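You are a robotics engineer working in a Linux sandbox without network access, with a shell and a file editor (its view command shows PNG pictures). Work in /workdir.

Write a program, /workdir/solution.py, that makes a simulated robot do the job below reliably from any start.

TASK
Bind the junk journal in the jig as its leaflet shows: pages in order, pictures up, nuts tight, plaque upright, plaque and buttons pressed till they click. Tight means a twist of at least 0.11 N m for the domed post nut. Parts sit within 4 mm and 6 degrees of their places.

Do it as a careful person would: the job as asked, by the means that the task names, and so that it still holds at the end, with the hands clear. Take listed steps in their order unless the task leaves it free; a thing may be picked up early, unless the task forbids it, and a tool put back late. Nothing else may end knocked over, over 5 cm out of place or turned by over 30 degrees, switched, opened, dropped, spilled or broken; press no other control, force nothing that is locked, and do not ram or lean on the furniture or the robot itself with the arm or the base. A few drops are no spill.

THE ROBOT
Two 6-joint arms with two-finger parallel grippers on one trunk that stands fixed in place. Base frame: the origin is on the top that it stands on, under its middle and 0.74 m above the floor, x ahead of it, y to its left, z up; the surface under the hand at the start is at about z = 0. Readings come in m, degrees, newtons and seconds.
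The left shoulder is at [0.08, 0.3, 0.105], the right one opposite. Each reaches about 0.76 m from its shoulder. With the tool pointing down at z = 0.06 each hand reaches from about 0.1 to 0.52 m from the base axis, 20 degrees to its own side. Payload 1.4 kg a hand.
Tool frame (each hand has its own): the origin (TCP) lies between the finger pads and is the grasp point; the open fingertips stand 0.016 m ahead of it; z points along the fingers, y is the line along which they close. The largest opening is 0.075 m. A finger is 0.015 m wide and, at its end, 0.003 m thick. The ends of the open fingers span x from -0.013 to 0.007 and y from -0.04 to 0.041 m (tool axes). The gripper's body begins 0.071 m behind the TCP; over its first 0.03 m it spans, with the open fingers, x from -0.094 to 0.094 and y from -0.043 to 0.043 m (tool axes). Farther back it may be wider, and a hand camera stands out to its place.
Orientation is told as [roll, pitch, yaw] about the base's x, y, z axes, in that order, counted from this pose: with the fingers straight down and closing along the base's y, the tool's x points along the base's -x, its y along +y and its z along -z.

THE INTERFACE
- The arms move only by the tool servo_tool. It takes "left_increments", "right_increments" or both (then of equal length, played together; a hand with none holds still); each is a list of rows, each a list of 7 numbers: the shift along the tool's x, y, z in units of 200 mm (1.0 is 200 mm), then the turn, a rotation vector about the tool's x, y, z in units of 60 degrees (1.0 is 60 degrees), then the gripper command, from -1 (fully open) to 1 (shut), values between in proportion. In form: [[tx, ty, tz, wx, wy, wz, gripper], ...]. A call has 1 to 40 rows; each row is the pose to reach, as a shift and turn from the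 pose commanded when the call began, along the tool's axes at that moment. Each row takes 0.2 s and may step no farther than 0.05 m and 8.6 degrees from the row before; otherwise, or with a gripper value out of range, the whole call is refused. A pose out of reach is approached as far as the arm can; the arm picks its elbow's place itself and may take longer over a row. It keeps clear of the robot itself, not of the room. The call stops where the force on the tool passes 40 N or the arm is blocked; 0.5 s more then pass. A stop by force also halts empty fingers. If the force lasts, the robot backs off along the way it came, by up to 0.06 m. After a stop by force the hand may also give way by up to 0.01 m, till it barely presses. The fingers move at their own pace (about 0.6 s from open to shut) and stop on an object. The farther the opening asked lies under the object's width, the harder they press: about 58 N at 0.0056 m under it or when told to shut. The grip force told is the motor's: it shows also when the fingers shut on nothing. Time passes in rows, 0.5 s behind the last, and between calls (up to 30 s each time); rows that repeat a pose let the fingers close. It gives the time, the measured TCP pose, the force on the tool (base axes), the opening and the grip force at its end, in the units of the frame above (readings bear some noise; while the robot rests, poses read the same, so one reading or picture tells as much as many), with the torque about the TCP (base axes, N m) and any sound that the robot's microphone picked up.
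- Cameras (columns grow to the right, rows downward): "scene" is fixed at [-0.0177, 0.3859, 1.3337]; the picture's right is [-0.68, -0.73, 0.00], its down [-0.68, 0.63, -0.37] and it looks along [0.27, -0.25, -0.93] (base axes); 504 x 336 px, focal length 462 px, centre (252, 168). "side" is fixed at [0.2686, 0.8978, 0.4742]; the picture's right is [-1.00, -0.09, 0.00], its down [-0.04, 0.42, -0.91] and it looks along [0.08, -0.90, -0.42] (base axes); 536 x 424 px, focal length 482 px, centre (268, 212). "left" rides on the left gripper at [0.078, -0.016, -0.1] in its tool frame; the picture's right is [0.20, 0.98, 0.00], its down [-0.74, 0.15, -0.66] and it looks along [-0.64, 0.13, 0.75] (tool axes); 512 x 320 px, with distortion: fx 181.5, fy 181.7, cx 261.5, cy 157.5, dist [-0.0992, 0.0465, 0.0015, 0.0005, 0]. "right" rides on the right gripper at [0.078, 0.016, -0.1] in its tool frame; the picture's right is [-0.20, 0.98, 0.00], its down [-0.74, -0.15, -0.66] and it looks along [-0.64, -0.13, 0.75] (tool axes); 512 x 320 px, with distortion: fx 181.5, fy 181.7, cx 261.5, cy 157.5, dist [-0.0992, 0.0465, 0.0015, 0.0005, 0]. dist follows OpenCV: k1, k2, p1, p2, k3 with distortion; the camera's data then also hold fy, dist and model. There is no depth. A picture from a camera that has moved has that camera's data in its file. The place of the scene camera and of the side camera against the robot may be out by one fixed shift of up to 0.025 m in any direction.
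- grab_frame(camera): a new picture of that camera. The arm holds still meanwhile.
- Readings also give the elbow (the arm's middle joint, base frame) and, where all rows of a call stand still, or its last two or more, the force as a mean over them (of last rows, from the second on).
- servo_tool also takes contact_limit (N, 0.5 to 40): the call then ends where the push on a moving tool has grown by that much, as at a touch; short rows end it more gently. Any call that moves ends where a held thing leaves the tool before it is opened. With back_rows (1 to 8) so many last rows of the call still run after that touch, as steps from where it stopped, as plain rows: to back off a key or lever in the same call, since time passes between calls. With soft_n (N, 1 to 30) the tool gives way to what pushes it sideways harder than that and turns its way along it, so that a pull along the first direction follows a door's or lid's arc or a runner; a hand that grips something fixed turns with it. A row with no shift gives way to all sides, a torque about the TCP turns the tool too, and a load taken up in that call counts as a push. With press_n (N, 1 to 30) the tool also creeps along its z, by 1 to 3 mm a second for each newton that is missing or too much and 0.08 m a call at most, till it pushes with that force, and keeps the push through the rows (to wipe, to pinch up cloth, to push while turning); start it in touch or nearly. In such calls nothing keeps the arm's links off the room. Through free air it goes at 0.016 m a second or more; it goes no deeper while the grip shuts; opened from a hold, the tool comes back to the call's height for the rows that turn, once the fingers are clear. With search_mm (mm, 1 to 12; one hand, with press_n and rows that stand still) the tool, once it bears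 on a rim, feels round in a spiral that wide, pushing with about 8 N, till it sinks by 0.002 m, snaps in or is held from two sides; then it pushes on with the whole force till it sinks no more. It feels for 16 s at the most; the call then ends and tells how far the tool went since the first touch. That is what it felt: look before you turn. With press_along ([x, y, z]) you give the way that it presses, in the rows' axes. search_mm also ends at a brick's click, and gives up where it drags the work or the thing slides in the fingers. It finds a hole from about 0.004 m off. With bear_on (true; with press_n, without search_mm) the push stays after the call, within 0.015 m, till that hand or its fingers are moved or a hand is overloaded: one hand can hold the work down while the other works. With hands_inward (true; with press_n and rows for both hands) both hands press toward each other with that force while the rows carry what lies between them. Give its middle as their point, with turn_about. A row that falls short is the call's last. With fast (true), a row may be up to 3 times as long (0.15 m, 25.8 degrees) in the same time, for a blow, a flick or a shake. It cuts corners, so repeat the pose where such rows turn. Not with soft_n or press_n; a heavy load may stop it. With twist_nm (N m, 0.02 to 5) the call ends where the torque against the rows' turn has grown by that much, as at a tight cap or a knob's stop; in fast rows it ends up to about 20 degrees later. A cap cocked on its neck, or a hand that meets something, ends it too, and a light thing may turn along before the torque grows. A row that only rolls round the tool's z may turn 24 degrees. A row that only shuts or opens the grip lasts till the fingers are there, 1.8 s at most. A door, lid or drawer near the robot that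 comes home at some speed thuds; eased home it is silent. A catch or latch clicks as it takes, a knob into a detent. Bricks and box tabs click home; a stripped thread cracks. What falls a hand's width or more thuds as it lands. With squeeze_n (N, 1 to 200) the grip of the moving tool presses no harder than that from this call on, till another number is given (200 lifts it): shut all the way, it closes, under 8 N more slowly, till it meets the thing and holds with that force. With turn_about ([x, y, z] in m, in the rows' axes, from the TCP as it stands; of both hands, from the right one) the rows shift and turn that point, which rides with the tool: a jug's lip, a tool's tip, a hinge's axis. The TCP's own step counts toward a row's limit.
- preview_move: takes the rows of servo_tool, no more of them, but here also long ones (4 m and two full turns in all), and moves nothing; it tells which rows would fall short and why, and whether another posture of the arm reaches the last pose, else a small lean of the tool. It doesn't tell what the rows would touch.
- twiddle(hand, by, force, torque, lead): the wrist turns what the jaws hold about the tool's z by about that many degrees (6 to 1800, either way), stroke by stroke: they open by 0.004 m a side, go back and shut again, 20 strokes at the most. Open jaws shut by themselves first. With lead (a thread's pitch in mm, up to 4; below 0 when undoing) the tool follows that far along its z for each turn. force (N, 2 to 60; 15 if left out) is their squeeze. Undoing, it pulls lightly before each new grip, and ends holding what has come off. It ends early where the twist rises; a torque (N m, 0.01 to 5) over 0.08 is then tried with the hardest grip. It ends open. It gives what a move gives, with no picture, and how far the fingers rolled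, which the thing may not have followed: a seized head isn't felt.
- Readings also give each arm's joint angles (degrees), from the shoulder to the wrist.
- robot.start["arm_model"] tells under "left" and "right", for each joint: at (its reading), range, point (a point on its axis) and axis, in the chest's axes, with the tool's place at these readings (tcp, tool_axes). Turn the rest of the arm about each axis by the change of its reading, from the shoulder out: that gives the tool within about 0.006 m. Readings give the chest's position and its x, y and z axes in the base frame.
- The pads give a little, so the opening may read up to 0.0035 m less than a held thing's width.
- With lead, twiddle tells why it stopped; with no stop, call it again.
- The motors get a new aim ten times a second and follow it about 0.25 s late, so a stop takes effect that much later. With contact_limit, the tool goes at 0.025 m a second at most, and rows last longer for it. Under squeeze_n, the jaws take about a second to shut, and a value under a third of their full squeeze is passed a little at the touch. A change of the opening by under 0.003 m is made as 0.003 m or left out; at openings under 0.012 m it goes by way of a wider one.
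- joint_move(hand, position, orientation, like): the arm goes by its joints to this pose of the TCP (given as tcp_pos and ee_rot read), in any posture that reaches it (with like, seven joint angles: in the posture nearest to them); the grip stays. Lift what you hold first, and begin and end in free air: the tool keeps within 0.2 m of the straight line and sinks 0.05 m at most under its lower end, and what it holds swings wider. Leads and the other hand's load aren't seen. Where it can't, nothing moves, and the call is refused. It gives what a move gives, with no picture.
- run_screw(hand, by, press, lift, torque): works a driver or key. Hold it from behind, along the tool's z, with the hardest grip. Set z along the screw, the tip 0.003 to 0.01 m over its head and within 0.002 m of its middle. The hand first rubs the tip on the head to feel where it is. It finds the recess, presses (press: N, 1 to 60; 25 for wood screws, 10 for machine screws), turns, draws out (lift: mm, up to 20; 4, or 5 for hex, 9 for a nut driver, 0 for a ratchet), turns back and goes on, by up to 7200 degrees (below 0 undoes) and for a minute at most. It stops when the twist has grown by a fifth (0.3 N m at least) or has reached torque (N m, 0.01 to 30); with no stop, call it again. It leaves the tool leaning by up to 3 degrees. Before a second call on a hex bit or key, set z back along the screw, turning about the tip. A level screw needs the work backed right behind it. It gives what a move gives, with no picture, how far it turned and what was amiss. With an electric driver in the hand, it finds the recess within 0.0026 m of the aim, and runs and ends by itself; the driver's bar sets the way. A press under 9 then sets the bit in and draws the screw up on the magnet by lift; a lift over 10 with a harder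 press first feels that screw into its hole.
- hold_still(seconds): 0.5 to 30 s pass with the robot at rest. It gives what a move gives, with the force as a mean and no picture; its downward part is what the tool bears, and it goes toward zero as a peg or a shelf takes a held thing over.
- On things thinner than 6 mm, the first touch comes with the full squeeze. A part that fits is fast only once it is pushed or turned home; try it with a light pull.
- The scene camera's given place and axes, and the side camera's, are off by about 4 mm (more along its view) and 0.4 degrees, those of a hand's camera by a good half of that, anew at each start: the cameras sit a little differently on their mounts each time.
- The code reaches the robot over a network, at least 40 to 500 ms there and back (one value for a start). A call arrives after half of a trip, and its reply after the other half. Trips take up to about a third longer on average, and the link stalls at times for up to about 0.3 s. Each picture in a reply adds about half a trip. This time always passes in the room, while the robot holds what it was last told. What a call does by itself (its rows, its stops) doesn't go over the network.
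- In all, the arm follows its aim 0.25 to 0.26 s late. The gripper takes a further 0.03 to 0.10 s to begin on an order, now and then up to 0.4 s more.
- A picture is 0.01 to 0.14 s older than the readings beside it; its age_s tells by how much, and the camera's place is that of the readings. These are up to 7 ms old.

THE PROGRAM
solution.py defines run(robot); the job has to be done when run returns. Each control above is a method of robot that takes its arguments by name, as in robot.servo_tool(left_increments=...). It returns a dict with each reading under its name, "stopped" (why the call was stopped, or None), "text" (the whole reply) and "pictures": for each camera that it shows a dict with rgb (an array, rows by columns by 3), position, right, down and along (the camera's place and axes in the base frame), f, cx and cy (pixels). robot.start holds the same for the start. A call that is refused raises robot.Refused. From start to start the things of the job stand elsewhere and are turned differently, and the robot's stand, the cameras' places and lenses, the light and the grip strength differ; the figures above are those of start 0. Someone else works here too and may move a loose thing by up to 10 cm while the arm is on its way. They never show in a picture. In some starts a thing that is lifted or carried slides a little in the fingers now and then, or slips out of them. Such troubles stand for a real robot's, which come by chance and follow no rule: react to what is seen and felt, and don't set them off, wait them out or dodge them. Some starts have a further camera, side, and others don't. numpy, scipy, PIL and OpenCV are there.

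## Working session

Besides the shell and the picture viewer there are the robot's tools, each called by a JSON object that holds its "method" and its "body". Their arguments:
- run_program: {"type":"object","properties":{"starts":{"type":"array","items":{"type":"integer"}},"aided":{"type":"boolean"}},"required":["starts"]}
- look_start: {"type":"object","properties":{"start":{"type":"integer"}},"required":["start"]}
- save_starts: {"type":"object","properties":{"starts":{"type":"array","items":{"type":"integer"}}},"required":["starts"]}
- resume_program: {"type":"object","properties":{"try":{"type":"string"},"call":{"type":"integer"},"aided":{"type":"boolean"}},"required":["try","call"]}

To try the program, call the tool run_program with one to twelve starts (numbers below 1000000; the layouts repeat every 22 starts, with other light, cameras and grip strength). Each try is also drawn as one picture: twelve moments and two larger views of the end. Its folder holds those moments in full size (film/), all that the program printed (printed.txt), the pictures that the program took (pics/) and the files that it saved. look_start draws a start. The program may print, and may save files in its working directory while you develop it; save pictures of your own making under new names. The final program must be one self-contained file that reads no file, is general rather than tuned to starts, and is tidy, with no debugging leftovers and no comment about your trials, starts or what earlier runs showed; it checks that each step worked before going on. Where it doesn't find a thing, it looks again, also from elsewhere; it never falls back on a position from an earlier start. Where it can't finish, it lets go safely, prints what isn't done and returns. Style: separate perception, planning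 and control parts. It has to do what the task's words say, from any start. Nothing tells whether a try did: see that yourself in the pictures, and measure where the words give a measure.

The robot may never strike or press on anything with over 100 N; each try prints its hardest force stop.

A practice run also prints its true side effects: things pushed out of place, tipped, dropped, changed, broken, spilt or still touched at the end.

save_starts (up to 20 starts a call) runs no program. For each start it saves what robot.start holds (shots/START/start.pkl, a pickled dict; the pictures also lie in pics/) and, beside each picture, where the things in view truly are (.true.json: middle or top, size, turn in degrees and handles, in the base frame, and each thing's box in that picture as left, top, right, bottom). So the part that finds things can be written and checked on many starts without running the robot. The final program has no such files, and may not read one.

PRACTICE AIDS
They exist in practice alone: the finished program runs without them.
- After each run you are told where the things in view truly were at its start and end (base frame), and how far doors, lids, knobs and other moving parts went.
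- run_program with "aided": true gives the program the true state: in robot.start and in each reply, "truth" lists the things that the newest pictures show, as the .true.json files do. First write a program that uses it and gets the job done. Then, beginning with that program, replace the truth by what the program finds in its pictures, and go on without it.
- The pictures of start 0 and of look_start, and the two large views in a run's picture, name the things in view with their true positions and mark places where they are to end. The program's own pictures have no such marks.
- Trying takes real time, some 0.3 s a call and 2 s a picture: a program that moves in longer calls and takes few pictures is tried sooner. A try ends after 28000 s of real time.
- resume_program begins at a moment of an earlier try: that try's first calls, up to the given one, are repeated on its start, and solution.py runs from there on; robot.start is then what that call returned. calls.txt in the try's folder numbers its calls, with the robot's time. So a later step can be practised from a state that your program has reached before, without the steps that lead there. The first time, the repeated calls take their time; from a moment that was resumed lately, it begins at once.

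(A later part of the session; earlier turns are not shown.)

```bash
cd /workdir
cat src/a_geometry.py src/f_control.py
```

```text
import itertools
from collections import Counter
from contextlib import suppress
from typing import NamedTuple

import cv2
import numpy as np
from scipy import ndimage
from scipy.optimize import least_squares, linprog
from scipy.spatial.transform import Rotation

# =============================================================================
# Geometry
# =============================================================================

X, Y, Z = np.eye(3)
HANDS = ("left", "right")


class Trouble(Exception):
    """A step did not work."""


class Stop(Trouble):
    """The robot ended a move early."""


def other(hand):
    return "right" if hand == "left" else "left"


def norm(v):
    return float(np.linalg.norm(v))


def unit(v):
    v = np.asarray(v, float)
    return v / np.linalg.norm(v, axis=-1, keepdims=True)


def rotation(vector):
    return cv2.Rodrigues(np.asarray(vector, float))[0]


def rotation_vector(R):
    return Rotation.from_matrix(R).as_rotvec()


def turn(axis, degrees):
    return rotation(unit(axis) * np.radians(degrees))


def turns(axis, degrees):
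    """Stack of rotations about the coordinate axis 0, 1 or 2."""
    a = np.radians(degrees)
    i, j = (axis + 1) % 3, (axis + 2) % 3
    R = np.zeros(np.shape(a) + (3, 3))
    R[..., axis, axis] = 1
    R[..., i, i] = R[..., j, j] = np.cos(a)
    R[..., j, i] = np.sin(a)
    R[..., i, j] = -R[..., j, i]
    return R


def pose(position=(0, 0, 0), R=None):
    """Homogeneous transform, or a stack of them."""
    position = np.asarray(position, float)
    R = np.eye(3) if R is None else R
    T = np.zeros(np.broadcast_shapes(position.shape[:-1], R.shape[:-2]) + (4, 4))
    T[..., :3, :3], T[..., :3, 3], T[..., 3, 3] = R, position, 1
    return T


def inverse(T):
    Rt = np.swapaxes(T[..., :3, :3], -1, -2)
    return pose(-(Rt @ T[..., :3, 3:])[..., 0], Rt)


def apply(T, points):
    return np.asarray(points, float) @ T[:3, :3].T + T[:3, 3]


def shifted(T, vector):
    """T moved along the base axes."""
    return pose(vector) @ T


def nudge(step):
    """Small motion from a shift (m) and a rotation vector (rad)."""
    return pose(step[:3], rotation(step[3:]))


def difference(A, B):
    """Shift and rotation vector that lead from A to B, in A's axes."""
    D = inverse(A) @ B
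    return np.r_[D[:3, 3], rotation_vector(D[:3, :3])]


def apart(A, B):
    """Distance (m) and angle (degrees) between two poses."""
    d = difference(A, B)
    return norm(d[:3]), float(np.degrees(norm(d[3:])))


def yaw_of(T):
    return float(np.degrees(np.arctan2(T[1, 0], T[0, 0])))


def flat_pose(position, yaw):
    return pose(position, turn(Z, yaw))


def wrap(degrees, period=360.0):
    return (degrees + period / 2) % period - period / 2


# =============================================================================
# The arms
# =============================================================================

TOOL_DOWN = np.diag([-1.0, 1.0, -1.0])
JOINT_RANGE = np.array([[-148, 173], [-88, 118], [2, 175], [-88, 88], [2, 178], [-118, 118]], float)
MIRROR = {"left": -1, "right": 1}
UPPER_ARM = 0.264
FOREARM = np.array([0.245, 0.0, 0.06])
WRIST_LINK = 0.074
WRIST_TO_TCP = np.array([0.044, 0.0, 0.1662])
FLANGE = np.array([[0, 0, 1.0], [0, 1, 0], [-1, 0, 0]])
FINGER_REACH = 0.016
MAX_OPENING = 0.075


def arm_base(hand):
    return np.array([0.06, -0.3 * MIRROR[hand], 0.105])


def link_poses(hand, q):
    """Poses of upper arm, forearm, wrist link and tool for joint angles (..., 6)."""
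    q, s = np.asarray(q, float), MIRROR[hand]
    swing = turns(2, s * q[..., 0])
    upper = pose(arm_base(hand) + 0.02 * swing[..., 0], swing @ turns(1, q[..., 1]))
    fore = upper @ pose([0, 0, UPPER_ARM], turns(1, q[..., 2] - 90))
    wrist = fore @ pose(FOREARM, turns(1, q[..., 3]))
    roll = turns(2, -s * (q[..., 4] - 90)) @ turns(0, s * q[..., 5]) @ FLANGE
    return upper, fore, wrist, wrist @ pose([WRIST_LINK, 0, 0], roll) @ pose(WRIST_TO_TCP)


def forward(hand, q):
    return link_poses(hand, q)[3]


def joint_axes(hand, q):
    """Direction of each joint's axis and a point on it, both (..., 6, 3)."""
    s = MIRROR[hand]
    upper, fore, wrist, tool = link_poses(hand, q)
    centre = tool[..., :3, 3] - tool[..., :3, :3] @ WRIST_TO_TCP
    level = upper[..., :3, 1]
    axes = [0 * level + s * Z, level, level, level, -s * wrist[..., :3, 2], s * tool[..., :3, 2]]
    points = [0 * level + arm_base(hand), upper[..., :3, 3], fore[..., :3, 3], wrist[..., :3, 3], centre, centre]
    return np.stack(axes, -2), np.stack(points, -2)


def jacobian(hand, q, point=None):
    """Shift of a point on the tool (m) and its turn (rad), in base axes, per degree of each joint."""
    axes, points = joint_axes(hand, q)
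    point = forward(hand, q)[:3, 3] if point is None else point
    return np.radians(np.c_[np.cross(axes, point - points), axes].T)


def weight_torques(hand, q):
    """Torque (N m) that the arm's own weight puts on each joint."""
    upper, fore, wrist, tool = link_poses(hand, q)
    axes, points = joint_axes(hand, q)
    torques = np.zeros(np.shape(q))
    for T, centre, mass, joints in ((upper, (0, 0, 0.13), 1.5, 2), (fore, (0.12, 0, 0.055), 1.0, 3),
                                    (wrist, (0.06, 0, 0.05), 0.5, 4), (tool, (-0.044, 0, -0.16), 0.4, 5),
                                    (tool, (-0.03, 0, -0.09), 0.6, 6)):
        lever = (T[..., :3, :3] @ centre + T[..., :3, 3])[..., None, :] - points
        torques[..., :joints] += (np.cross(lever, -9.81 * mass * Z) * axes).sum(-1)[..., :joints]
    return torques


def joints_for(hand, T):
    """Joint angles (..., 6) that give the tool pose T; NaN where it is too far."""
    s, R = MIRROR[hand], T[..., :3, :3]
    w = T[..., :3, 3] - R @ WRIST_TO_TCP - arm_base(hand)
    swing = np.degrees(np.arctan2(w[..., 1], w[..., 0]))
    M = turns(2, -swing) @ R @ FLANGE.T
    pitch = np.arctan2(-M[..., 2, 0], M[..., 0, 0])
    yaw = np.degrees(np.arcsin(np.clip(M[..., 1, 0], -1, 1)))
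    roll = np.degrees(np.arctan2(-M[..., 1, 2], M[..., 1, 1]))
    r = np.hypot(w[..., 0], w[..., 1]) - 0.02 - WRIST_LINK * np.cos(pitch)
    h = w[..., 2] + WRIST_LINK * np.sin(pitch)
    fore = norm(FOREARM)
    cosine = (r * r + h * h - UPPER_ARM ** 2 - fore ** 2) / (2 * UPPER_ARM * fore)
    bend = np.arccos(np.where(np.abs(cosine) < 1, cosine, np.nan))
    lean = np.degrees(np.arctan2(r, h) - np.arctan2(fore * np.sin(bend), UPPER_ARM + fore * np.cos(bend)))
    elbow = np.degrees(bend + np.arctan2(FOREARM[2], FOREARM[0]))
    flex = wrap(np.degrees(pitch) - lean - elbow + 90)
    return np.stack([s * swing, lean, elbow, flex, 90 - s * yaw, s * roll], -1)


def joint_room(q):
    """Degrees left to the nearest joint stop, to the stretched elbow, or till the wrist is over the arm's foot."""
    low = np.maximum(JOINT_RANGE[:, 0], [-180, -180, 20, -180, -180, -180])
    lean, fore, wrist = np.radians(np.moveaxis(np.cumsum(q[..., 1:4], -1) - [0, 90, 90], -1, 0))
    radius = UPPER_ARM * np.sin(lean) + FOREARM[0] * np.cos(fore) + FOREARM[2] * np.sin(fore) + WRIST_LINK * np.cos(wrist)
    room = np.minimum(np.minimum(q - low, JOINT_RANGE[:, 1] - q).min(-1), 300 * (radius - 0.05))
    return np.nan_to_num(room, nan=-99.0)


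def joints_read(hand, reply):
    """Joint angles from a reply, made finer with the tool's pose as it reads."""
    q = np.delete(np.array(reply[hand + "_joint angles"], float), 2)
    T = forward(hand, q)
    R = Rotation.from_euler("xyz", reply[hand + "_ee_rot"], degrees=True).as_matrix() @ TOOL_DOWN
    weights = np.repeat([1000, 57.3], 3)
    error = weights * np.r_[reply[hand + "_tcp_pos"] - T[:3, 3], rotation_vector(R @ T[:3, :3].T)]
    A = weights[:, None] * jacobian(hand, q)
    return q + np.linalg.solve(A.T @ A + np.eye(6), A.T @ error)


class ArmModel:
    """How an arm truly stands at its readings, learnt from the places where its camera is found to be."""

    DOUBT = np.array([[0.012, 0.012, 0.004, 0.007, 0.017, 0.009],  # pose of the arm's foot
                      [1.0, 0.6, 0.6, 2.0, 1.5, 2.0],  # zero of each joint
                      [0.0, 0.05, 0.12, 0.3, 0.2, 0.2],  # give per N m
                      [0.0, 0.15, 0.1, 0.15, 0.15, 0.15],  # play that the weight takes up
                      [0.003, 0.003, 0.003, 0.006, 0.006, 0.006]])  # seat of the camera

    def __init__(self, hand, told_mount):
        self.hand, self.told_mount, self.sightings = hand, told_mount, []
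        self.pinch_middle, self.pinch_weight = 0.0, 8.0
        self.use(np.zeros(self.DOUBT.size))

    def use(self, x):
        self.x = x
        foot, self.zero, self.give, self.play, seat = x.reshape(self.DOUBT.shape) * self.DOUBT
        self.foot = pose(arm_base(self.hand)) @ nudge(foot) @ pose(-arm_base(self.hand))
        self.mount = self.told_mount @ nudge(seat)

    def bend(self, q):
        torques = weight_torques(self.hand, q)
        return self.zero + self.give * torques + self.play * np.tanh(torques / 0.05)

    def links(self, q):
        return [self.foot @ T for T in link_poses(self.hand, q + self.bend(q))]

    def tool(self, q):
        return self.links(q)[3]

    def joints(self, T):
        """The readings at which the tool truly stands at T."""
        true = joints_for(self.hand, inverse(self.foot) @ T)
        return true - self.bend(true - self.zero)

    def learn(self, q, camera, landmark):
        """Takes in that at readings q the camera stood so, as measured on a landmark with the given pose."""
        self.sightings.append((q, inverse(camera) @ landmark, inverse(landmark)))
        readings, seen, back = (np.array(part) for part in zip(*self.sightings))

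        def misses(x):
            self.use(x)
            D = back @ self.tool(readings) @ self.mount @ seen
            miss = np.c_[D[:, :3, 3] / 0.0007, rotation_vector(D[:, :3, :3]) / 0.005].ravel()
            return np.r_[miss / (1 + (miss / 2) ** 2) ** 0.25, x]

        self.use(least_squares(misses, self.x, method="lm", xtol=1e-4, ftol=1e-5).x)

    def learn_pinch(self, middle, weight):
        """Takes in where along the tool's y the middle of a held thing was seen, and how surely."""
        self.pinch_weight += weight
        self.pinch_middle += weight / self.pinch_weight * (middle - self.pinch_middle)
# =============================================================================
# Control
# =============================================================================

FRICTION_LEAD = np.array([0.2, 0.33, 0.45, 0.4, 0.42, 0.4])
PARKED = np.array([0.0, -20.0, 100.0, 65.0, 90.0, 0.0])
RAISED = np.array([0.0, -35.0, 85.0, 80.0, 90.0, 0.0])
RESTS = np.array([[swing, *bend, 90.0, 0.0] for swing in range(-60, 61, 15)
                  for bend in (PARKED[1:4], (-45, 115, 75), RAISED[1:4], (-60, 130, 50))])
JOINT_STIFFNESS = np.array([1.4, 1.4, 1.4, 0.175, 0.175, 0.175])
MOST_ROWS = 40


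def persist(step, recover=lambda: None, times=4, troubles=(Trouble, ValueError)):
    """Does a step; after a trouble it recovers and does the step anew, up to that many times in all."""
    for _ in range(times - 1):
        try:
            return step()
        except troubles as trouble:
            print("again, because", trouble)
            note("AGAIN", trouble, "" if isinstance(trouble, Trouble) else __import__("traceback").format_exc())  #DBG
            recover()
    return step()


class Lag:
    """Running estimate of how far (degrees) each joint stays behind its command, by sag and by friction."""

    def __init__(self):
        self.x, self.doubt = np.r_[np.zeros(6), FRICTION_LEAD], np.diag(np.repeat([0.15, 0.1], 6) ** 2)

    def at(self, heading):
        return self.x[:6] + self.x[6:] * heading

    def learn(self, error, heading, J, travelled):
        """One step of a Kalman filter; J is the arm's Jacobian, through which the scatter of its aim comes."""
        self.doubt += np.diag(np.repeat([0.08, 0.03], 6) ** 2) * min(travelled + 0.03, 1)
        scatter = np.linalg.solve(J, np.diag(np.repeat([0.0005, 0.002], 3)))
        H = np.c_[np.eye(6), np.diag(heading)]
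        spread = H @ self.doubt @ H.T + scatter @ scatter.T + np.diag((0.08 + 0.4 * (1 - np.abs(heading))) ** 2)
        gain = self.doubt @ H.T @ np.linalg.inv(spread)
        self.x += gain @ np.clip(error, -2, 2)
        self.doubt -= gain @ H @ self.doubt


class Arm:
    """One arm. Its commands lead the wanted readings by what friction and sag hold back."""

    def __init__(self, rig, hand):
        self.rig, self.hand, self.width, self.load = rig, hand, MAX_OPENING, NO_BALLS
        self.read(rig.robot.start)
        self.model = ArmModel(hand, inverse(forward(hand, self.q)) @ told_pose(rig.robot.start["pictures"][hand]))
        self.lag, self.empty_force = Lag(), 0.0
        self.lose_command()

    def read(self, reply):
        self.reply, self.q, self.opening = reply, joints_read(self.hand, reply), reply[self.hand + "_opening"]

    @property
    def tool(self):
        return self.model.tool(self.q)

    @property
    def carried(self):
        return np.vstack([hand_balls(self.hand, self.opening), self.load])

    def balls(self, with_load=True):
        return np.vstack(arm_balls(self.model, self.q, self.carried if with_load else hand_balls(self.hand, self.opening)))

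    @property
    def holding(self):
        """Shut on even a thin card, the fingers press harder than when they are shut on nothing."""
        force = self.reply[self.hand + "_gripper_force"]
        return force > (4 if self.opening > 0.002 else self.empty_force + 7)

    def check_load(self):
        if len(self.load) and not self.holding:
            raise Trouble(f"the {self.hand} hand has lost what it held")

    def feel_empty(self):
        self.grip(0.0)
        self.grip(0.0)
        self.empty_force = self.reply[self.hand + "_gripper_force"]

    def lose_command(self):
        """After a stop the commanded pose is known only roughly."""
        self.goal, self.heading, self.command, self.in_step = self.q, np.zeros(6), forward(self.hand, self.q), False

    def get_in_step(self):
        """Makes the pose as it reads the commanded one; for free air only."""
        if not self.in_step:
            self.lose_command()
            self.rig.call("joint_move", hand=self.hand, position=list(self.reply[self.hand + "_tcp_pos"]),
                          orientation=list(self.reply[self.hand + "_ee_rot"]))
            self.in_step = True

    def aim(self, q):
        self.heading = np.clip(self.heading + (q - self.goal) / 0.15, -1, 1)
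        self.goal = q
        return forward(self.hand, q + self.lag.at(self.heading))

    def send(self, aims, **options):
        """Plays commanded poses and returns why the call stopped, if it did."""
        steps = [difference(self.command, T) for T in aims]
        rows = [[*(d[:3] / 0.2).tolist(), *(np.degrees(d[3:]) / 60).tolist(), 1 - 2 * self.width / MAX_OPENING] for d in steps]
        self.command = aims[-1]
        reply = self.rig.call("servo_tool", **{self.hand + "_increments": rows}, **options)
        stopped = reply["stopped"] or ("out of reach" if "out of reach" in reply["text"] else None)
        if stopped:
            self.lose_command()
        return stopped

    def follow(self, postures, free=True, **options):
        """Goes through the postures, one a row, and learns from the error that is left in free air."""
        before, aims = self.q, [self.command]
        for q in postures:
            origin = aims[-1]
            d = difference(origin, self.aim(q))
            count = int(max(norm(d[:3]) / 0.048, np.degrees(norm(d[3:])) / 8.3)) + 1
            aims += [origin @ nudge(d * n / count) for n in range(1, count + 1)]
        for n in range(1, len(aims), MOST_ROWS):
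            stopped = self.send(aims[n:n + MOST_ROWS], **options)
            if stopped:
                raise Stop(f"the {self.hand} arm was stopped: {stopped}")
        note("move", self.hand[0], len(postures), "q", self.q.round(0), "err", (self.goal - self.q).round(2), "hd", self.heading.round(1), "mm", (1e3 * (self.model.tool(self.goal) - self.tool)[:3, 3]).round(1), self.lag.x.round(2))  #DBG
        if free and self.in_step and norm(self.shortfall) < 0.012:
            self.lag.learn(self.goal - self.q, self.heading, jacobian(self.hand, self.q), effort(before, self.q))

    @property
    def shortfall(self):
        """The way from where the tool is to where it was sent."""
        return (self.model.tool(self.goal) - self.tool)[:3, 3]

    def glide(self, *poses, step=0.008, free=True):
        """Moves the tool along straight lines through the poses."""
        postures = self.goal[None]
        for T in poses:
            postures = np.vstack([postures, straight_way(self.model, postures[-1], T, step)])
            if joint_room(postures[1:]).min() < min(0, joint_room(self.goal) - 0.5):
                raise Trouble(f"the {self.hand} arm can't go straight there")
        self.follow(postures[1:], free)

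    def withdraw(self, distance, space=None):
        """Draws the hand back along its fingers as far as the joints allow, and the space if one is given."""
        postures = straight_way(self.model, self.goal, backed(self.tool, distance), 0.007)
        able = joint_room(postures) > 0
        if space:
            able &= space.clearance(postures) > min(space.clearance(self.q[None])[0] - 0.003, 0.008)
        if able[0]:
            self.follow(postures[np.minimum.accumulate(able)], free=space is None)

    def rise(self, swing):
        """Lifts the hand high above all that may stand on the table, and then swings the arm to that angle."""
        self.get_in_step()
        lifted = np.r_[self.q[0], max(self.q[1] - 25, RAISED[1]), self.q[2:]]
        way = [self.q, lifted, np.r_[self.q[0], RAISED[1:]], np.r_[swing, RAISED[1:]]]
        self.follow(Space(self.model, self.carried, []).paced(way))

    def grip(self, width):
        self.width = float(width)
        self.send([self.command] * 2)

    def push(self, rest, point, force):
        """From the posture `rest`, bears straight down on a point with about that force, by the joints' own springs."""
        torques = np.degrees(jacobian(self.hand, rest, point)[:3].T @ (-force * Z))
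        pressed = np.clip(rest + torques / JOINT_STIFFNESS, JOINT_RANGE[:, 0] + 1.5, JOINT_RANGE[:, 1] - 1.5)
        with suppress(Stop):
            self.follow(np.linspace(self.goal, pressed, 4)[1:], free=False)

    def twist(self, postures, torque):
        """Turns what is held through the postures; tells whether it bore that torque before their end."""
        try:
            self.follow(postures, free=False, twist_nm=torque)
        except Stop as stop:
            return "torque" in str(stop)
        return False

    def look(self, fine=False):
        """A picture from the hand; `fine` counts only the slender ends of the fingers as hiding things."""
        picture = self.rig.picture(self.hand)
        self.q = joints_for(self.hand, told_pose(picture) @ inverse(self.model.told_mount))
        balls = self.rig.balls()
        if fine:
            balls = np.vstack([self.rig.arms[other(self.hand)].balls(), placed(self.tool, fine_hand_balls(self.hand, self.opening))])
        return View(picture, self.tool @ self.model.mount, balls)


class Rig:
    """The robot with both of its arms."""

    def __init__(self, robot):
        self.robot, self.sounds = robot, []
        self.arms = {hand: Arm(self, hand) for hand in HANDS}
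        self.models = {hand: arm.model for hand, arm in self.arms.items()}

    def call(self, name, **arguments):
        try:
            reply = getattr(self.robot, name)(**arguments)
        except self.robot.Refused as refusal:
            for arm in self.arms.values():
                arm.lose_command()
            raise Trouble(f"{name} was refused: {refusal}") from refusal
        for arm in self.arms.values():
            arm.read(reply)
        self.sounds += [line for line in reply["text"].splitlines() if line.startswith("heard")]
        return reply

    def heard(self, *sounds):
        return any(sound in line for line in self.sounds for sound in sounds)

    def picture(self, camera):
        return self.robot.grab_frame(camera=camera)["pictures"][camera]

    def balls(self):
        return np.vstack([arm.balls(with_load=False) for arm in self.arms.values()])

    def scene(self, picture=None):
        picture = picture or self.picture("scene")
        return View(picture, told_pose(picture), self.balls())

    def space(self, arm, boxes):
        return Space(arm.model, arm.carried, boxes, self.arms[other(arm.hand)].balls())

    def travel(self, arm, q, boxes, make_way=True):
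        """Takes an arm to a posture round all obstacles; if allowed, the other arm goes out of the way."""
        def go():
            arm.get_in_step()
            if make_way:
                self.make_way(arm, q[None], boxes)
            try:
                way = self.space(arm, boxes).route(arm.goal, q)
            except Trouble:
                if not make_way:
                    raise
                self.make_way(arm, np.linspace(arm.goal, q, 6), boxes, 0.12)
                way = self.space(arm, boxes).route(arm.goal, q)
            arm.follow(self.space(arm, boxes).paced(way))

        if not joint_room(q) > 0:
            raise Trouble(f"the place is out of the {arm.hand} arm's reach")
        persist(go, arm.check_load, 3, Stop)

    def make_way(self, arm, postures, boxes, gap=0.055):
        """Puts the other arm to rest elsewhere if it is nearer than `gap` to this arm in one of the postures."""
        idle = self.arms[other(arm.hand)]
        swept = np.concatenate(arm_balls(arm.model, postures, arm.carried), -2).reshape(-1, 4)
        if ball_gap(idle.balls(), swept) < gap:
            room = np.minimum(Space(idle.model, idle.carried, [], swept).gaps(RESTS)[:, -1], gap + 0.05)
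            clearance = np.minimum(self.space(idle, boxes).clearance(RESTS), 0.04)
            self.travel(idle, RESTS[np.argmax(room + 5 * clearance - 0.02 * effort(RESTS, PARKED))], boxes, False)
```

```bash
cd /workdir; cat src/g_task.py src/h_sheets.py src/z_run.py
```

```text
# =============================================================================
# The job: getting to know the bench
# =============================================================================


class Workplace:
    """The robot at the bench: finds the jig and the rack, and learns from the jig how the arms truly stand."""

    def __init__(self, robot):
        self.rig = Rig(robot)
        self.arms, self.bench = self.rig.arms, None

    def travel(self, arm, q, make_way=True, **boxes):
        self.rig.travel(arm, q, obstacles(self.bench, **boxes), make_way)

    def make_way(self, arm, poses):
        self.rig.make_way(arm, arm.model.joints(np.array(poses)), obstacles(self.bench))

    def back_off(self, arm):
        """Draws a hand back from whatever it is at, as far as there is room."""
        arm.withdraw(STAND_OFF, self.rig.space(arm, obstacles(self.bench, open_rack=True)))
        arm.get_in_step()

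    def look_from(self, arm, sights, near=None, shun=()):
        """A picture with one of the sights, from near the posture `near` and unlike those in `shun`."""
        tried = list(shun)

        def look():
            space = self.rig.space(arm, obstacles(self.bench))
            tried.append(best_viewpoint(space, arm.q if near is None else near, sights, tried, len(tried)))
            self.travel(arm, tried[-1], make_way=False)
            return arm.look()

        return persist(look, times=3)

    def survey(self):
        self.bench = self.overlook()
        for arm in self.arms.values():
            self.travel(arm, PARKED, make_way=False)
            arm.feel_empty()
        for arm in self.arms.values():
            persist(lambda: self.calibrate(arm), times=2)
            self.travel(arm, PARKED)
        self.find_rack()

    def overlook(self):
        """Finds the jig and the rack from above; the arms go up and aside if they may be hiding them."""
        bench = find_bench(self.rig.scene(self.rig.robot.start["pictures"]["scene"]))
        for swings in ((-50, 0), (20, 0), (-70, 30)):
            if bench is None:
                for arm, swing in zip(self.arms.values(), swings):
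                    arm.rise(swing)
                bench = find_bench(self.rig.scene())
        if bench is None:
            raise Trouble("the jig and the rack were not found")
        return bench

    def find_rack(self):
        """Looks down on the rack, and searches round its last place if it isn't there."""
        bench, visited = self.bench, []
        points = apply(bench.rack, [0.1 * Z, *itertools.product((-0.13, 0.13), (-0.05, 0.05), (0.04, 0.16))])
        for n in range(4):
            arm = self.arms["left" if n == 2 else "right"]
            sights = [Sight(points, side * bench.rack[:3, 1] + 1.5 * Z, 25, (0.22 + 0.02 * n, 0.33)) for side in (-1, 1)]
            view = self.look_from(arm, sights, shun=visited)
            visited.append(arm.q)
            fit, leans = search_rack(view, bench)
            show(fit, "findrack", leans)  #DBG
            if fit.match > GOOD_MATCH:
                bench.rack, bench.leans = level(fit.T), leans
                return
        raise Trouble("the rack was not found")

    def calibrate(self, arm):
        visited = []
        for n, bearing in enumerate((0, 180, 240, 300, 0, 60, 120)):
            towards = Z + min(n, 0.7) * turn(Z, bearing) @ X
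            sight = Sight(jig_points(self.bench), towards, 35, (0.24, 0.3) if n < 2 else (0.16, 0.25))
            view = self.look_from(arm, [sight], shun=visited)
            visited.append(arm.q)
            known = len(arm.model.sightings)
            fit = locate_jig(view, self.bench, *((0.015, 3) if known == 0 else (0.006, 2) if known < 4 else (0.003, 1)))
            show(fit, "cal", arm.hand)  #DBG
            if fit.match > GOOD_MATCH:
                if not any(model.sightings for model in self.rig.models.values()):
                    shift = (fit.T - self.bench.jig)[:3, 3] * [1, 1, 0]
                    self.bench.jig, self.bench.rack = shifted(self.bench.jig, shift), shifted(self.bench.rack, shift)
                self.learn(arm, view, fit)
        if len(arm.model.sightings) < 5:
            raise Trouble(f"the {arm.hand} hand's camera doesn't see the jig well")

    def learn(self, arm, view, fit):
        """Corrects the view and the arm's model by a fit of the jig."""
        view.T = self.bench.jig @ inverse(fit.T) @ view.T
        arm.model.learn(arm.q, view.T, self.bench.jig)
        note("learnt", arm.hand, "left over", np.round(apart(view.T, arm.tool @ arm.model.mount), 4), "zero", arm.model.zero.round(1), "seat", (arm.model.mount - arm.model.told_mount)[:3, 3].round(4))  #DBG

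    def clear(self):
        """Puts down whatever a hand still holds, and takes both hands away from the work."""
        for arm in sorted(self.arms.values(), key=lambda arm: len(arm.load)):
            try:
                if len(arm.load):
                    self.travel(arm, plan_put_away(Space(arm.model, arm.carried, obstacles(self.bench)), self.bench, arm.load))
                    arm.grip(arm.opening + 0.02)
                    arm.load = NO_BALLS
                    self.back_off(arm)
                self.travel(arm, PARKED)
            except Trouble as trouble:
                print(f"the {arm.hand} arm stays where it is:", trouble)
# =============================================================================
# The job: pages and cover
# =============================================================================


class Watch:
    """A hand that stands still over the jig, its camera's pose fixed by the jig itself."""

    def __init__(self, place, arm):
        view = arm.look()
        fit = locate_jig(view, place.bench)
        show(fit, "jig")  #DBG
        if fit.match > GOOD_MATCH - 0.08:
            place.learn(arm, view, fit)
        self.arm, self.drift = arm, view.T @ inverse(arm.tool @ arm.model.mount)

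    def look(self):
        view = self.arm.look()
        view.T = self.drift @ view.T
        return view


class Sheet:
    """Brings one sheet from the rack onto the posts."""

    def __init__(self, place, name):
        self.place, self.bench, self.arms, self.name = place, place.bench, place.arms, name
        self.slot = min(slot for slot in self.bench.leans if SLOTS[slot] == name)
        self.hold = self.wanted = self.tilt = self.layer = self.watch = self.push = None
        self.picks, self.lays = [], 0

    @property
    def holder(self):
        return self.arms[self.hold.hand]

    def taken(self, hold):
        self.hold = hold
        self.holder.load = sheet_balls(self.name, inverse(hold.T))

    def let_go(self, width):
        self.holder.grip(width)
        self.holder.load, self.hold = NO_BALLS, None

    def bind(self):
        persist(self.pick, self.leave_in_rack, 5)
        persist(self.lay, self.lift_clear, 5)
        persist(self.push_down, lambda: self.place.back_off(self.layer), 3)
        self.bench.laid.append(self.name)

    def leave_in_rack(self):
        """After a pick that failed: lets the sheet be, and looks anew where the rack is."""
        if self.slot in self.bench.leans:
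            if self.hold:
                self.let_go(SHEET_OPENING)
            for arm in (self.arms[hold.hand] for hold in self.picks[-1:]):
                arm.grip(SHEET_OPENING)
                self.place.back_off(arm)
                self.place.travel(arm, PARKED, open_rack=True)
            self.place.find_rack()

    def lift_clear(self):
        """After a pass or a lay that failed: parts the hands, and lifts the sheet off the posts."""
        if self.hold is None:
            return
        holder, free = self.holder, self.arms[other(self.hold.hand)]
        free.grip(0.02)
        self.place.back_off(free)
        holder.check_load()
        if holder.tool[2, 3] < POST_TOP + 0.025:
            holder.glide(shifted(holder.tool, 0.025 * Z), free=False)

    def pick(self):
        bench = self.bench
        if self.hold:
            return
        (hold, way_out), (self.wanted, self.tilt) = plan_sheet(self.place.rig.models, bench, self.slot, self.picks)
        self.picks.append(hold)
        arm = self.arms[hold.hand]
        ready = backed(bench.sheet_in(self.slot) @ hold.T)
        arm.grip(SHEET_OPENING)
        self.place.make_way(arm, [ready, *(bench.rack @ upright_in(self.slot) @ T @ hold.T for T in (pose(), way_out))])
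        self.place.travel(arm, arm.model.joints(ready), open_rack=True)
        view = arm.look()
        rack = locate_rack(view, bench)
        show(rack, "rack")  #DBG
        fit = locate_in_rack(view, bench, rack.T, self.slot)
        show(fit, "slot", self.slot)  #DBG
        if min(rack.match, fit.match + 0.05) < GOOD_MATCH:
            raise Trouble(f"the {self.name} sheet isn't where it was")
        bench.rack, sheet = level(rack.T), fit.T
        arm.glide(backed(sheet @ hold.T, 0.03))
        arm.glide(sheet @ hold.T, step=0.005)
        arm.grip(0)
        if not arm.holding or arm.opening > sheet_size(self.name)[2] + 0.002:
            raise Trouble(f"the fingers missed the {self.name} sheet")
        self.taken(Hold(arm.hand, clamped(inverse(sheet) @ arm.tool)))
        upright = rack.T @ upright_in(self.slot)
        self.draw_out(upright)
        del bench.leans[self.slot]
        arm.glide(upright @ way_out @ self.hold.T, step=0.012)
        show_view(arm.look(), "out")  #DBG

    def draw_out(self, upright):
        """Lifts the sheet from its slot; one that sticks is pulled harder while the free hand holds the rack down."""
        arm, helper = self.holder, self.arms[other(self.hold.hand)]
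        arm.glide(upright @ pose(0.002 * X) @ self.hold.T, step=0.004, free=False)
        if self.pull(upright, 0.012, 0.0008, 3):
            return
        arm.glide(shifted(arm.tool, -0.002 * Z), free=False)
        space = self.place.rig.space(helper, obstacles(self.bench, open_rack=True))
        above, on = plan_hold_down(space, self.bench, self.slot)
        helper.grip(0.0)
        self.place.travel(helper, helper.model.joints(above), make_way=False, open_rack=True)
        helper.glide(on, step=0.005, free=False)
        helper.push(helper.goal, apply(on, FINGER_REACH * Z), 15)
        note("held down", helper.reply[helper.hand + "_wrist_force"], (inverse(self.bench.rack) @ on)[:3, 2:].T)  #DBG
        try:
            if not self.pull(upright, 0.028, 0.004, 9):
                raise Trouble(f"the {self.name} sheet sticks in its slot")
        except Trouble:
            arm.glide(shifted(arm.tool, -0.002 * Z), free=False)
            raise
        finally:
            helper.glide(on, above, free=False)
            self.place.travel(helper, PARKED, make_way=False, open_rack=True)

    def pull(self, upright, lead, more, tries):
        """Pulls the sheet up with the command `lead` ahead; where it stalls, it is rocked and pulled by `more`."""
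        arm, foot = self.holder, pose(-sheet_size(self.name)[0] / 2 * X)
        stalls, before = 0, -1.0
        while stalls <= tries:
            risen = (inverse(upright @ foot) @ arm.tool @ inverse(self.hold.T) @ foot)[0, 3]
            note("risen", risen, "stalls", stalls, *(a.reply[a.hand + "_wrist_force"] for a in self.arms.values()), arm.reply[arm.hand + "_wrist_torque"])  #DBG
            if risen > SLOT_LIFT - 0.004:
                return True
            stalls, before = stalls + (risen < before + 0.003), max(risen, before)
            lifted, sway = upright @ pose((risen + lead + more * stalls) * X) @ foot, min(1.5 * stalls, 5)
            rocking = [lifted @ pose(R=turn(Z, angle)) @ inverse(foot) for angle in ((sway, -sway, 0) if sway else (0,))]
            arm.glide(*(sheet @ self.hold.T for sheet in rocking), step=0.004, free=False)
        return False

    def locate(self, view, slip, doubt):
        """Finds the held sheet in a picture, also if it has slid in the fingers."""
        guess, pinch = self.holder.tool @ inverse(clamped(self.hold.T)), self.hold.T[:3, 3]
        fit = locate_held(view, self.name, guess, pinch, slip, doubt)
        if fit.match < GOOD_MATCH + 0.1:
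            fit = max(fit, locate_held(view, self.name, guess, pinch, 0.01, doubt), key=lambda fit: fit.match)
        show(fit, "held_" + self.name)  #DBG
        if fit.match < GOOD_MATCH - 0.05:
            raise Trouble(f"the {self.name} sheet isn't seen in the {self.hold.hand} hand")
        return fit.T

    def pass_on(self, holds):
        giver, taker = self.holder, self.arms[other(self.hold.hand)]
        near = {hand: arm.q for hand, arm in self.arms.items()}
        sheet, hold = plan_pass(self.place.rig.models, self.bench, self.name, self.hold, holds, near)
        self.place.travel(giver, giver.model.joints(sheet @ self.hold.T))
        taker.grip(0.02)
        sheet = giver.tool @ inverse(self.hold.T)
        ready = taker.model.joints(backed(sheet @ hold.T))
        eye = unit((taker.model.tool(ready) @ taker.model.mount - sheet)[:3, 3])
        points = apply(sheet, [0 * Z, *sheet_corners(self.name)])
        sights = [Sight(points, eye + 1.5 * side * sheet[:3, 2], 25, (0.15, 0.22)) for side in (-1, 1)]
        sheet = self.locate(self.place.look_from(taker, sights, ready), 0.004, 0.002)
        self.taken(Hold(giver.hand, clamped(inverse(sheet) @ giver.tool)))
        self.place.travel(taker, taker.model.joints(backed(sheet @ hold.T)), make_way=False)
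        taker.glide(sheet @ hold.T, step=0.006)
        taker.grip(0)
        if not taker.holding:
            raise Trouble(f"the {taker.hand} hand missed the {self.name} sheet")
        self.let_go(0.02)
        self.taken(Hold(taker.hand, clamped(inverse(sheet) @ taker.tool)))
        giver.withdraw(0.045)

    def over(self, height, tilt, aside=(0, 0)):
        """The tool's pose that has the holes on the posts' lines at that height."""
        return shifted(over_posts(self.bench, self.name, height, tilt), (*aside, 0)) @ self.hold.T

    def suits(self):
        """Whether the sheet is held about as the lay needs it."""
        shift, degrees = apart(self.hold.T, self.wanted.T)
        return self.hold.hand == self.wanted.hand and shift < 0.009 and degrees < 8

    def lay(self):
        if self.hold is None:
            return
        self.lays += 1
        for passes in range(5):
            if self.suits() and (passes or self.lays % 2):
                break
            self.pass_on(next_holds(self.name, self.hold, self.wanted))
        self.layer, tilt = self.holder, self.tilt
        self.push = plan_push(self.layer.model, self.bench, self.over(POST_TOP + 0.005, tilt))
        self.watch = self.take_up_watch(tilt, self.push)
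        self.thread(self.watch, tilt)
        self.let_go(0.01 + sheet_size(self.name)[2])
        self.layer.withdraw(0.032)
        self.layer.glide(shifted(self.layer.tool, 0.025 * Z))

    def take_up_watch(self, tilt, push):
        """Puts the free hand's camera over the posts, and then the sheet under it."""
        place, bench, layer, watcher = self.place, self.bench, self.holder, self.arms[other(self.hold.hand)]
        high, hover = POST_TOP + 0.03, POST_TOP + 0.005
        postures = layer.model.joints(np.array([self.over(high, tilt), self.over(hover, tilt), push[0]]))
        if not joint_room(postures).min() > 0:
            raise Trouble(f"the {self.name} sheet can't be brought over the posts in this hold")
        place.travel(layer, waiting_posture(Space(layer.model, layer.carried, obstacles(bench)), bench, postures[0]))
        there = np.vstack([layer.balls()]
                          + [np.vstack(arm_balls(layer.model, q, hand_balls(layer.hand, 0.02))) for q in postures])
        points = apply(over_posts(bench, self.name, hover, tilt), [0.013 * Y, *POSTS, *POSTS, *sheet_corners(self.name)])
        sight = Sight(np.vstack([points, jig_points(bench)]), Z + 0.15 * Y, 12, (0.14, 0.22))
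        space = Space(watcher.model, hand_balls(watcher.hand, 0), obstacles(bench, jig_top=high + 0.005), there)
        watcher.grip(0.0)
        place.travel(watcher, best_viewpoint(space, watcher.q, [sight]))
        watch = Watch(place, watcher)
        place.travel(layer, postures[0], make_way=False, jig_top=stack_top(bench.laid))
        return watch

    def holes(self, watch, slip=0.0015):
        """Where the held sheet's holes are, from the posts' feet."""
        sheet = self.locate(watch.look(), slip, 0.0012)
        self.taken(Hold(self.hold.hand, inverse(sheet) @ self.holder.tool))
        holes = apply(inverse(self.bench.jig) @ sheet, sheet_holes(self.name) - sheet_size(self.name)[2] / 2 * Z) - POSTS
        note("holes", (holes.ravel() * 1e3).round(1))  #DBG
        return holes

    def thread(self, watch, tilt):
        """Lowers the sheet onto the posts, and stirs it round on their tips till both are through."""
        layer, hover, low = self.holder, POST_TOP + 0.004 + stagger(tilt), release_height(self.bench, tilt)
        self.holes(watch, 0.004)
        for _ in range(4):
            for _ in range(5):
                layer.glide(self.over(hover + 0.008, tilt), step=0.005)
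                layer.glide(self.over(hover, tilt), step=0.002)
                if np.linalg.norm(self.holes(watch)[:, :2], axis=1).max() < 0.0011:
                    break
            for radius in (0, 0.0012, 0.002, 0.003):
                circle = [radius * turn(Z, angle)[:2, 1] for angle in range(0, 405, 45) if radius]
                layer.glide(*(self.over(low, tilt, aside) for aside in (*circle, (0, 0))), step=0.0015, free=False)
                holes = self.holes(watch)
                if holes[:, 2].max() < POST_TOP - 0.0025 and np.linalg.norm(holes[:, :2], axis=1).max() < 0.002:
                    return
        raise Trouble(f"the {self.name} sheet doesn't go onto the posts")

    def push_down(self):
        """Pushes the sheet down the posts with shut fingers, and checks by touch and by sight that it lies there."""
        arm, (above, down) = self.layer, self.push
        arm.grip(0.0)
        self.place.travel(arm, arm.model.joints(above), make_way=False, jig_top=POST_TOP)
        arm.glide(down, step=0.005, free=False)
        note("push short", (arm.shortfall * 1e3).round(1))  #DBG
        short = -arm.shortfall[2]
        arm.glide(above)
        flat = over_posts(self.bench, self.name, stack_top(self.bench.laid), (0, 0))
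        fit = Fit([self.watch.look()], sheet_shape(self.name), flat, freedoms((0.001, 0.001, 0.001), (0.5, 0.5, 0.7))).search(500)
        show(fit, "laid", self.name, (apply(inverse(self.bench.jig) @ fit.T, sheet_holes(self.name)) - POSTS).ravel() * 1000)  #DBG
        if short > 0.009 or fit.match < 0.1:
            raise Trouble(f"the {self.name} sheet doesn't lie flat on the stack")
def run(robot):
    place = Workplace(robot)
    to_do = [f"{name} sheet" for name in LEAFLET_ORDER] + [kind for kind, _ in PART_ORDER]
    try:
        place.survey()
        for name in LEAFLET_ORDER:
            DEV["checkpoint"](place, f"s{len(place.bench.laid)}")  #DBG
            Sheet(place, name).bind()
            del to_do[0]
        DEV["checkpoint"](place, "s11")  #DBG
        lookout = Lookout(place)
        lookout.find_tray()
        for kind, spot in PART_ORDER:
            DEV["checkpoint"](lookout, f"p{len(place.bench.mounted)}")  #DBG
            Piece(place, lookout, kind, spot).mount()
            del to_do[0]
        print("The journal is bound.")
    except (Trouble, ValueError) as trouble:
        note("GAVE UP", __import__("traceback").format_exc())  #DBG
        print(f"Not done: {', '.join(to_do)}; {trouble}.")
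    if place.bench:
        place.clear()
```

{"method": "run_program", "body": {"starts": [1,45]}}

```text
start 1: the program ran to its end; ended at 437 s after 172 calls; force stops 0; side effects: jj page6 is still touched; picture: runs/028_start1/film.png
truly, at the start (base frame, m): blue card page middle [0.373, -0.212, 0.098], turned -83.0 degrees; ledger page middle [0.222, -0.234, 0.074], turned -83.0 degrees; red card page middle [0.449, -0.203, 0.11], turned -83.0 degrees; green card page middle [0.323, -0.219, 0.09], turned -83.0 degrees; ledger page middle [0.247, -0.229, 0.078], turned -83.0 degrees; pink card page middle [0.424, -0.206, 0.106], turned -83.0 degrees; ledger page middle [0.267, -0.226, 0.082], turned -83.0 degrees; yellow card page middle [0.348, -0.215, 0.094], turned -83.0 degrees; purple card page middle [0.399, -0.209, 0.102], turned -83.0 degrees; ledger page middle [0.298, -0.224, 0.086], turned -83.0 degrees; front cover middle [0.466, -0.198, 0.117], turned -82.0 degrees; spine strip middle [0.31, 0.275, 0.018], turned -90.0 degrees; brass washer middle [0.35, 0.195, 0.018], turned 90.0 degrees; brass washer middle [0.305, 0.195, 0.018], turned 90.0 degrees; domed post nut middle [0.389, 0.128, 0.009], turned 15.0 degrees; snap button middle [0.091, 0.093, 0.004], turned -178.0 degrees
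truly, at the end (base frame, m): blue card page middle [0.37, -0.204, 0.098], turned -82.0 degrees; ledger page middle [0.22, 0.043, 0.045], turned -90.0 degrees; red card page middle [0.446, -0.194, 0.11], turned -82.0 degrees; green card page middle [0.319, -0.211, 0.09], turned -82.0 degrees; ledger page middle [0.22, 0.043, 0.046], turned -90.0 degrees; pink card page middle [0.421, -0.198, 0.106], turned -82.0 degrees; ledger page middle [0.265, -0.232, 0.244], turned -83.0 degrees; yellow card page middle [0.345, -0.207, 0.094], turned -82.0 degrees; purple card page middle [0.395, -0.201, 0.102], turned -82.0 degrees; ledger page middle [0.294, -0.217, 0.086], turned -82.0 degrees; front cover middle [0.463, -0.189, 0.117], turned -82.0 degrees; spine strip middle [0.31, 0.275, 0.018], turned -90.0 degrees; brass washer middle [0.305, 0.195, 0.018], turned 90.0 degrees; domed post nut middle [0.389, 0.128, 0.009], turned 15.0 degrees; snap button middle [0.091, 0.093, 0.004], turned -178.0 degrees; domed post nut middle [0.238, 0.125, 0.009], turned -147.0 degrees
calls 172 t 436.2 cpu 23

start 45: the program ran to its end; ended at 415 s after 182 calls; force stops 0; side effects: jj page6 is still touched; picture: runs/028_start45/film.png
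truly, at the start (base frame, m): blue card page middle [0.373, -0.211, 0.098], turned -83.0 degrees; ledger page middle [0.222, -0.233, 0.074], turned -83.0 degrees; red card page middle [0.449, -0.202, 0.11], turned -83.0 degrees; green card page middle [0.323, -0.218, 0.09], turned -83.0 degrees; ledger page middle [0.247, -0.228, 0.078], turned -83.0 degrees; pink card page middle [0.424, -0.205, 0.106], turned -83.0 degrees; ledger page middle [0.266, -0.225, 0.082], turned -83.0 degrees; yellow card page middle [0.348, -0.214, 0.094], turned -83.0 degrees; purple card page middle [0.399, -0.208, 0.102], turned -83.0 degrees; ledger page middle [0.298, -0.223, 0.086], turned -83.0 degrees; front cover middle [0.466, -0.198, 0.117], turned -82.0 degrees; spine strip middle [0.31, 0.275, 0.018], turned -90.0 degrees; brass washer middle [0.35, 0.195, 0.018], turned 90.0 degrees; brass washer middle [0.305, 0.195, 0.018], turned 90.0 degrees; domed post nut middle [0.389, 0.128, 0.009], turned 15.0 degrees; snap button middle [0.091, 0.093, 0.004], turned -178.0 degrees
truly, at the end (base frame, m): blue card page middle [0.37, -0.208, 0.098], turned -83.0 degrees; ledger page middle [0.22, 0.043, 0.045], turned -90.0 degrees; red card page middle [0.446, -0.199, 0.11], turned -83.0 degrees; green card page middle [0.32, -0.214, 0.09], turned -83.0 degrees; ledger page middle [0.22, 0.043, 0.046], turned -90.0 degrees; pink card page middle [0.421, -0.202, 0.106], turned -83.0 degrees; ledger page middle [0.266, -0.233, 0.243], turned -84.0 degrees; yellow card page middle [0.345, -0.21, 0.094], turned -83.0 degrees; purple card page middle [0.396, -0.205, 0.102], turned -83.0 degrees; ledger page middle [0.295, -0.22, 0.086], turned -83.0 degrees; front cover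 middle [0.463, -0.194, 0.117], turned -83.0 degrees; spine strip middle [0.31, 0.275, 0.018], turned -90.0 degrees; brass washer middle [0.35, 0.195, 0.018], turned 90.0 degrees; brass washer middle [0.305, 0.195, 0.018], turned 90.0 degrees; domed post nut middle [0.389, 0.128, 0.009], turned 15.0 degrees; snap button middle [0.091, 0.093, 0.004], turned -178.0 degrees
calls 182 t 414.4 cpu 25
```

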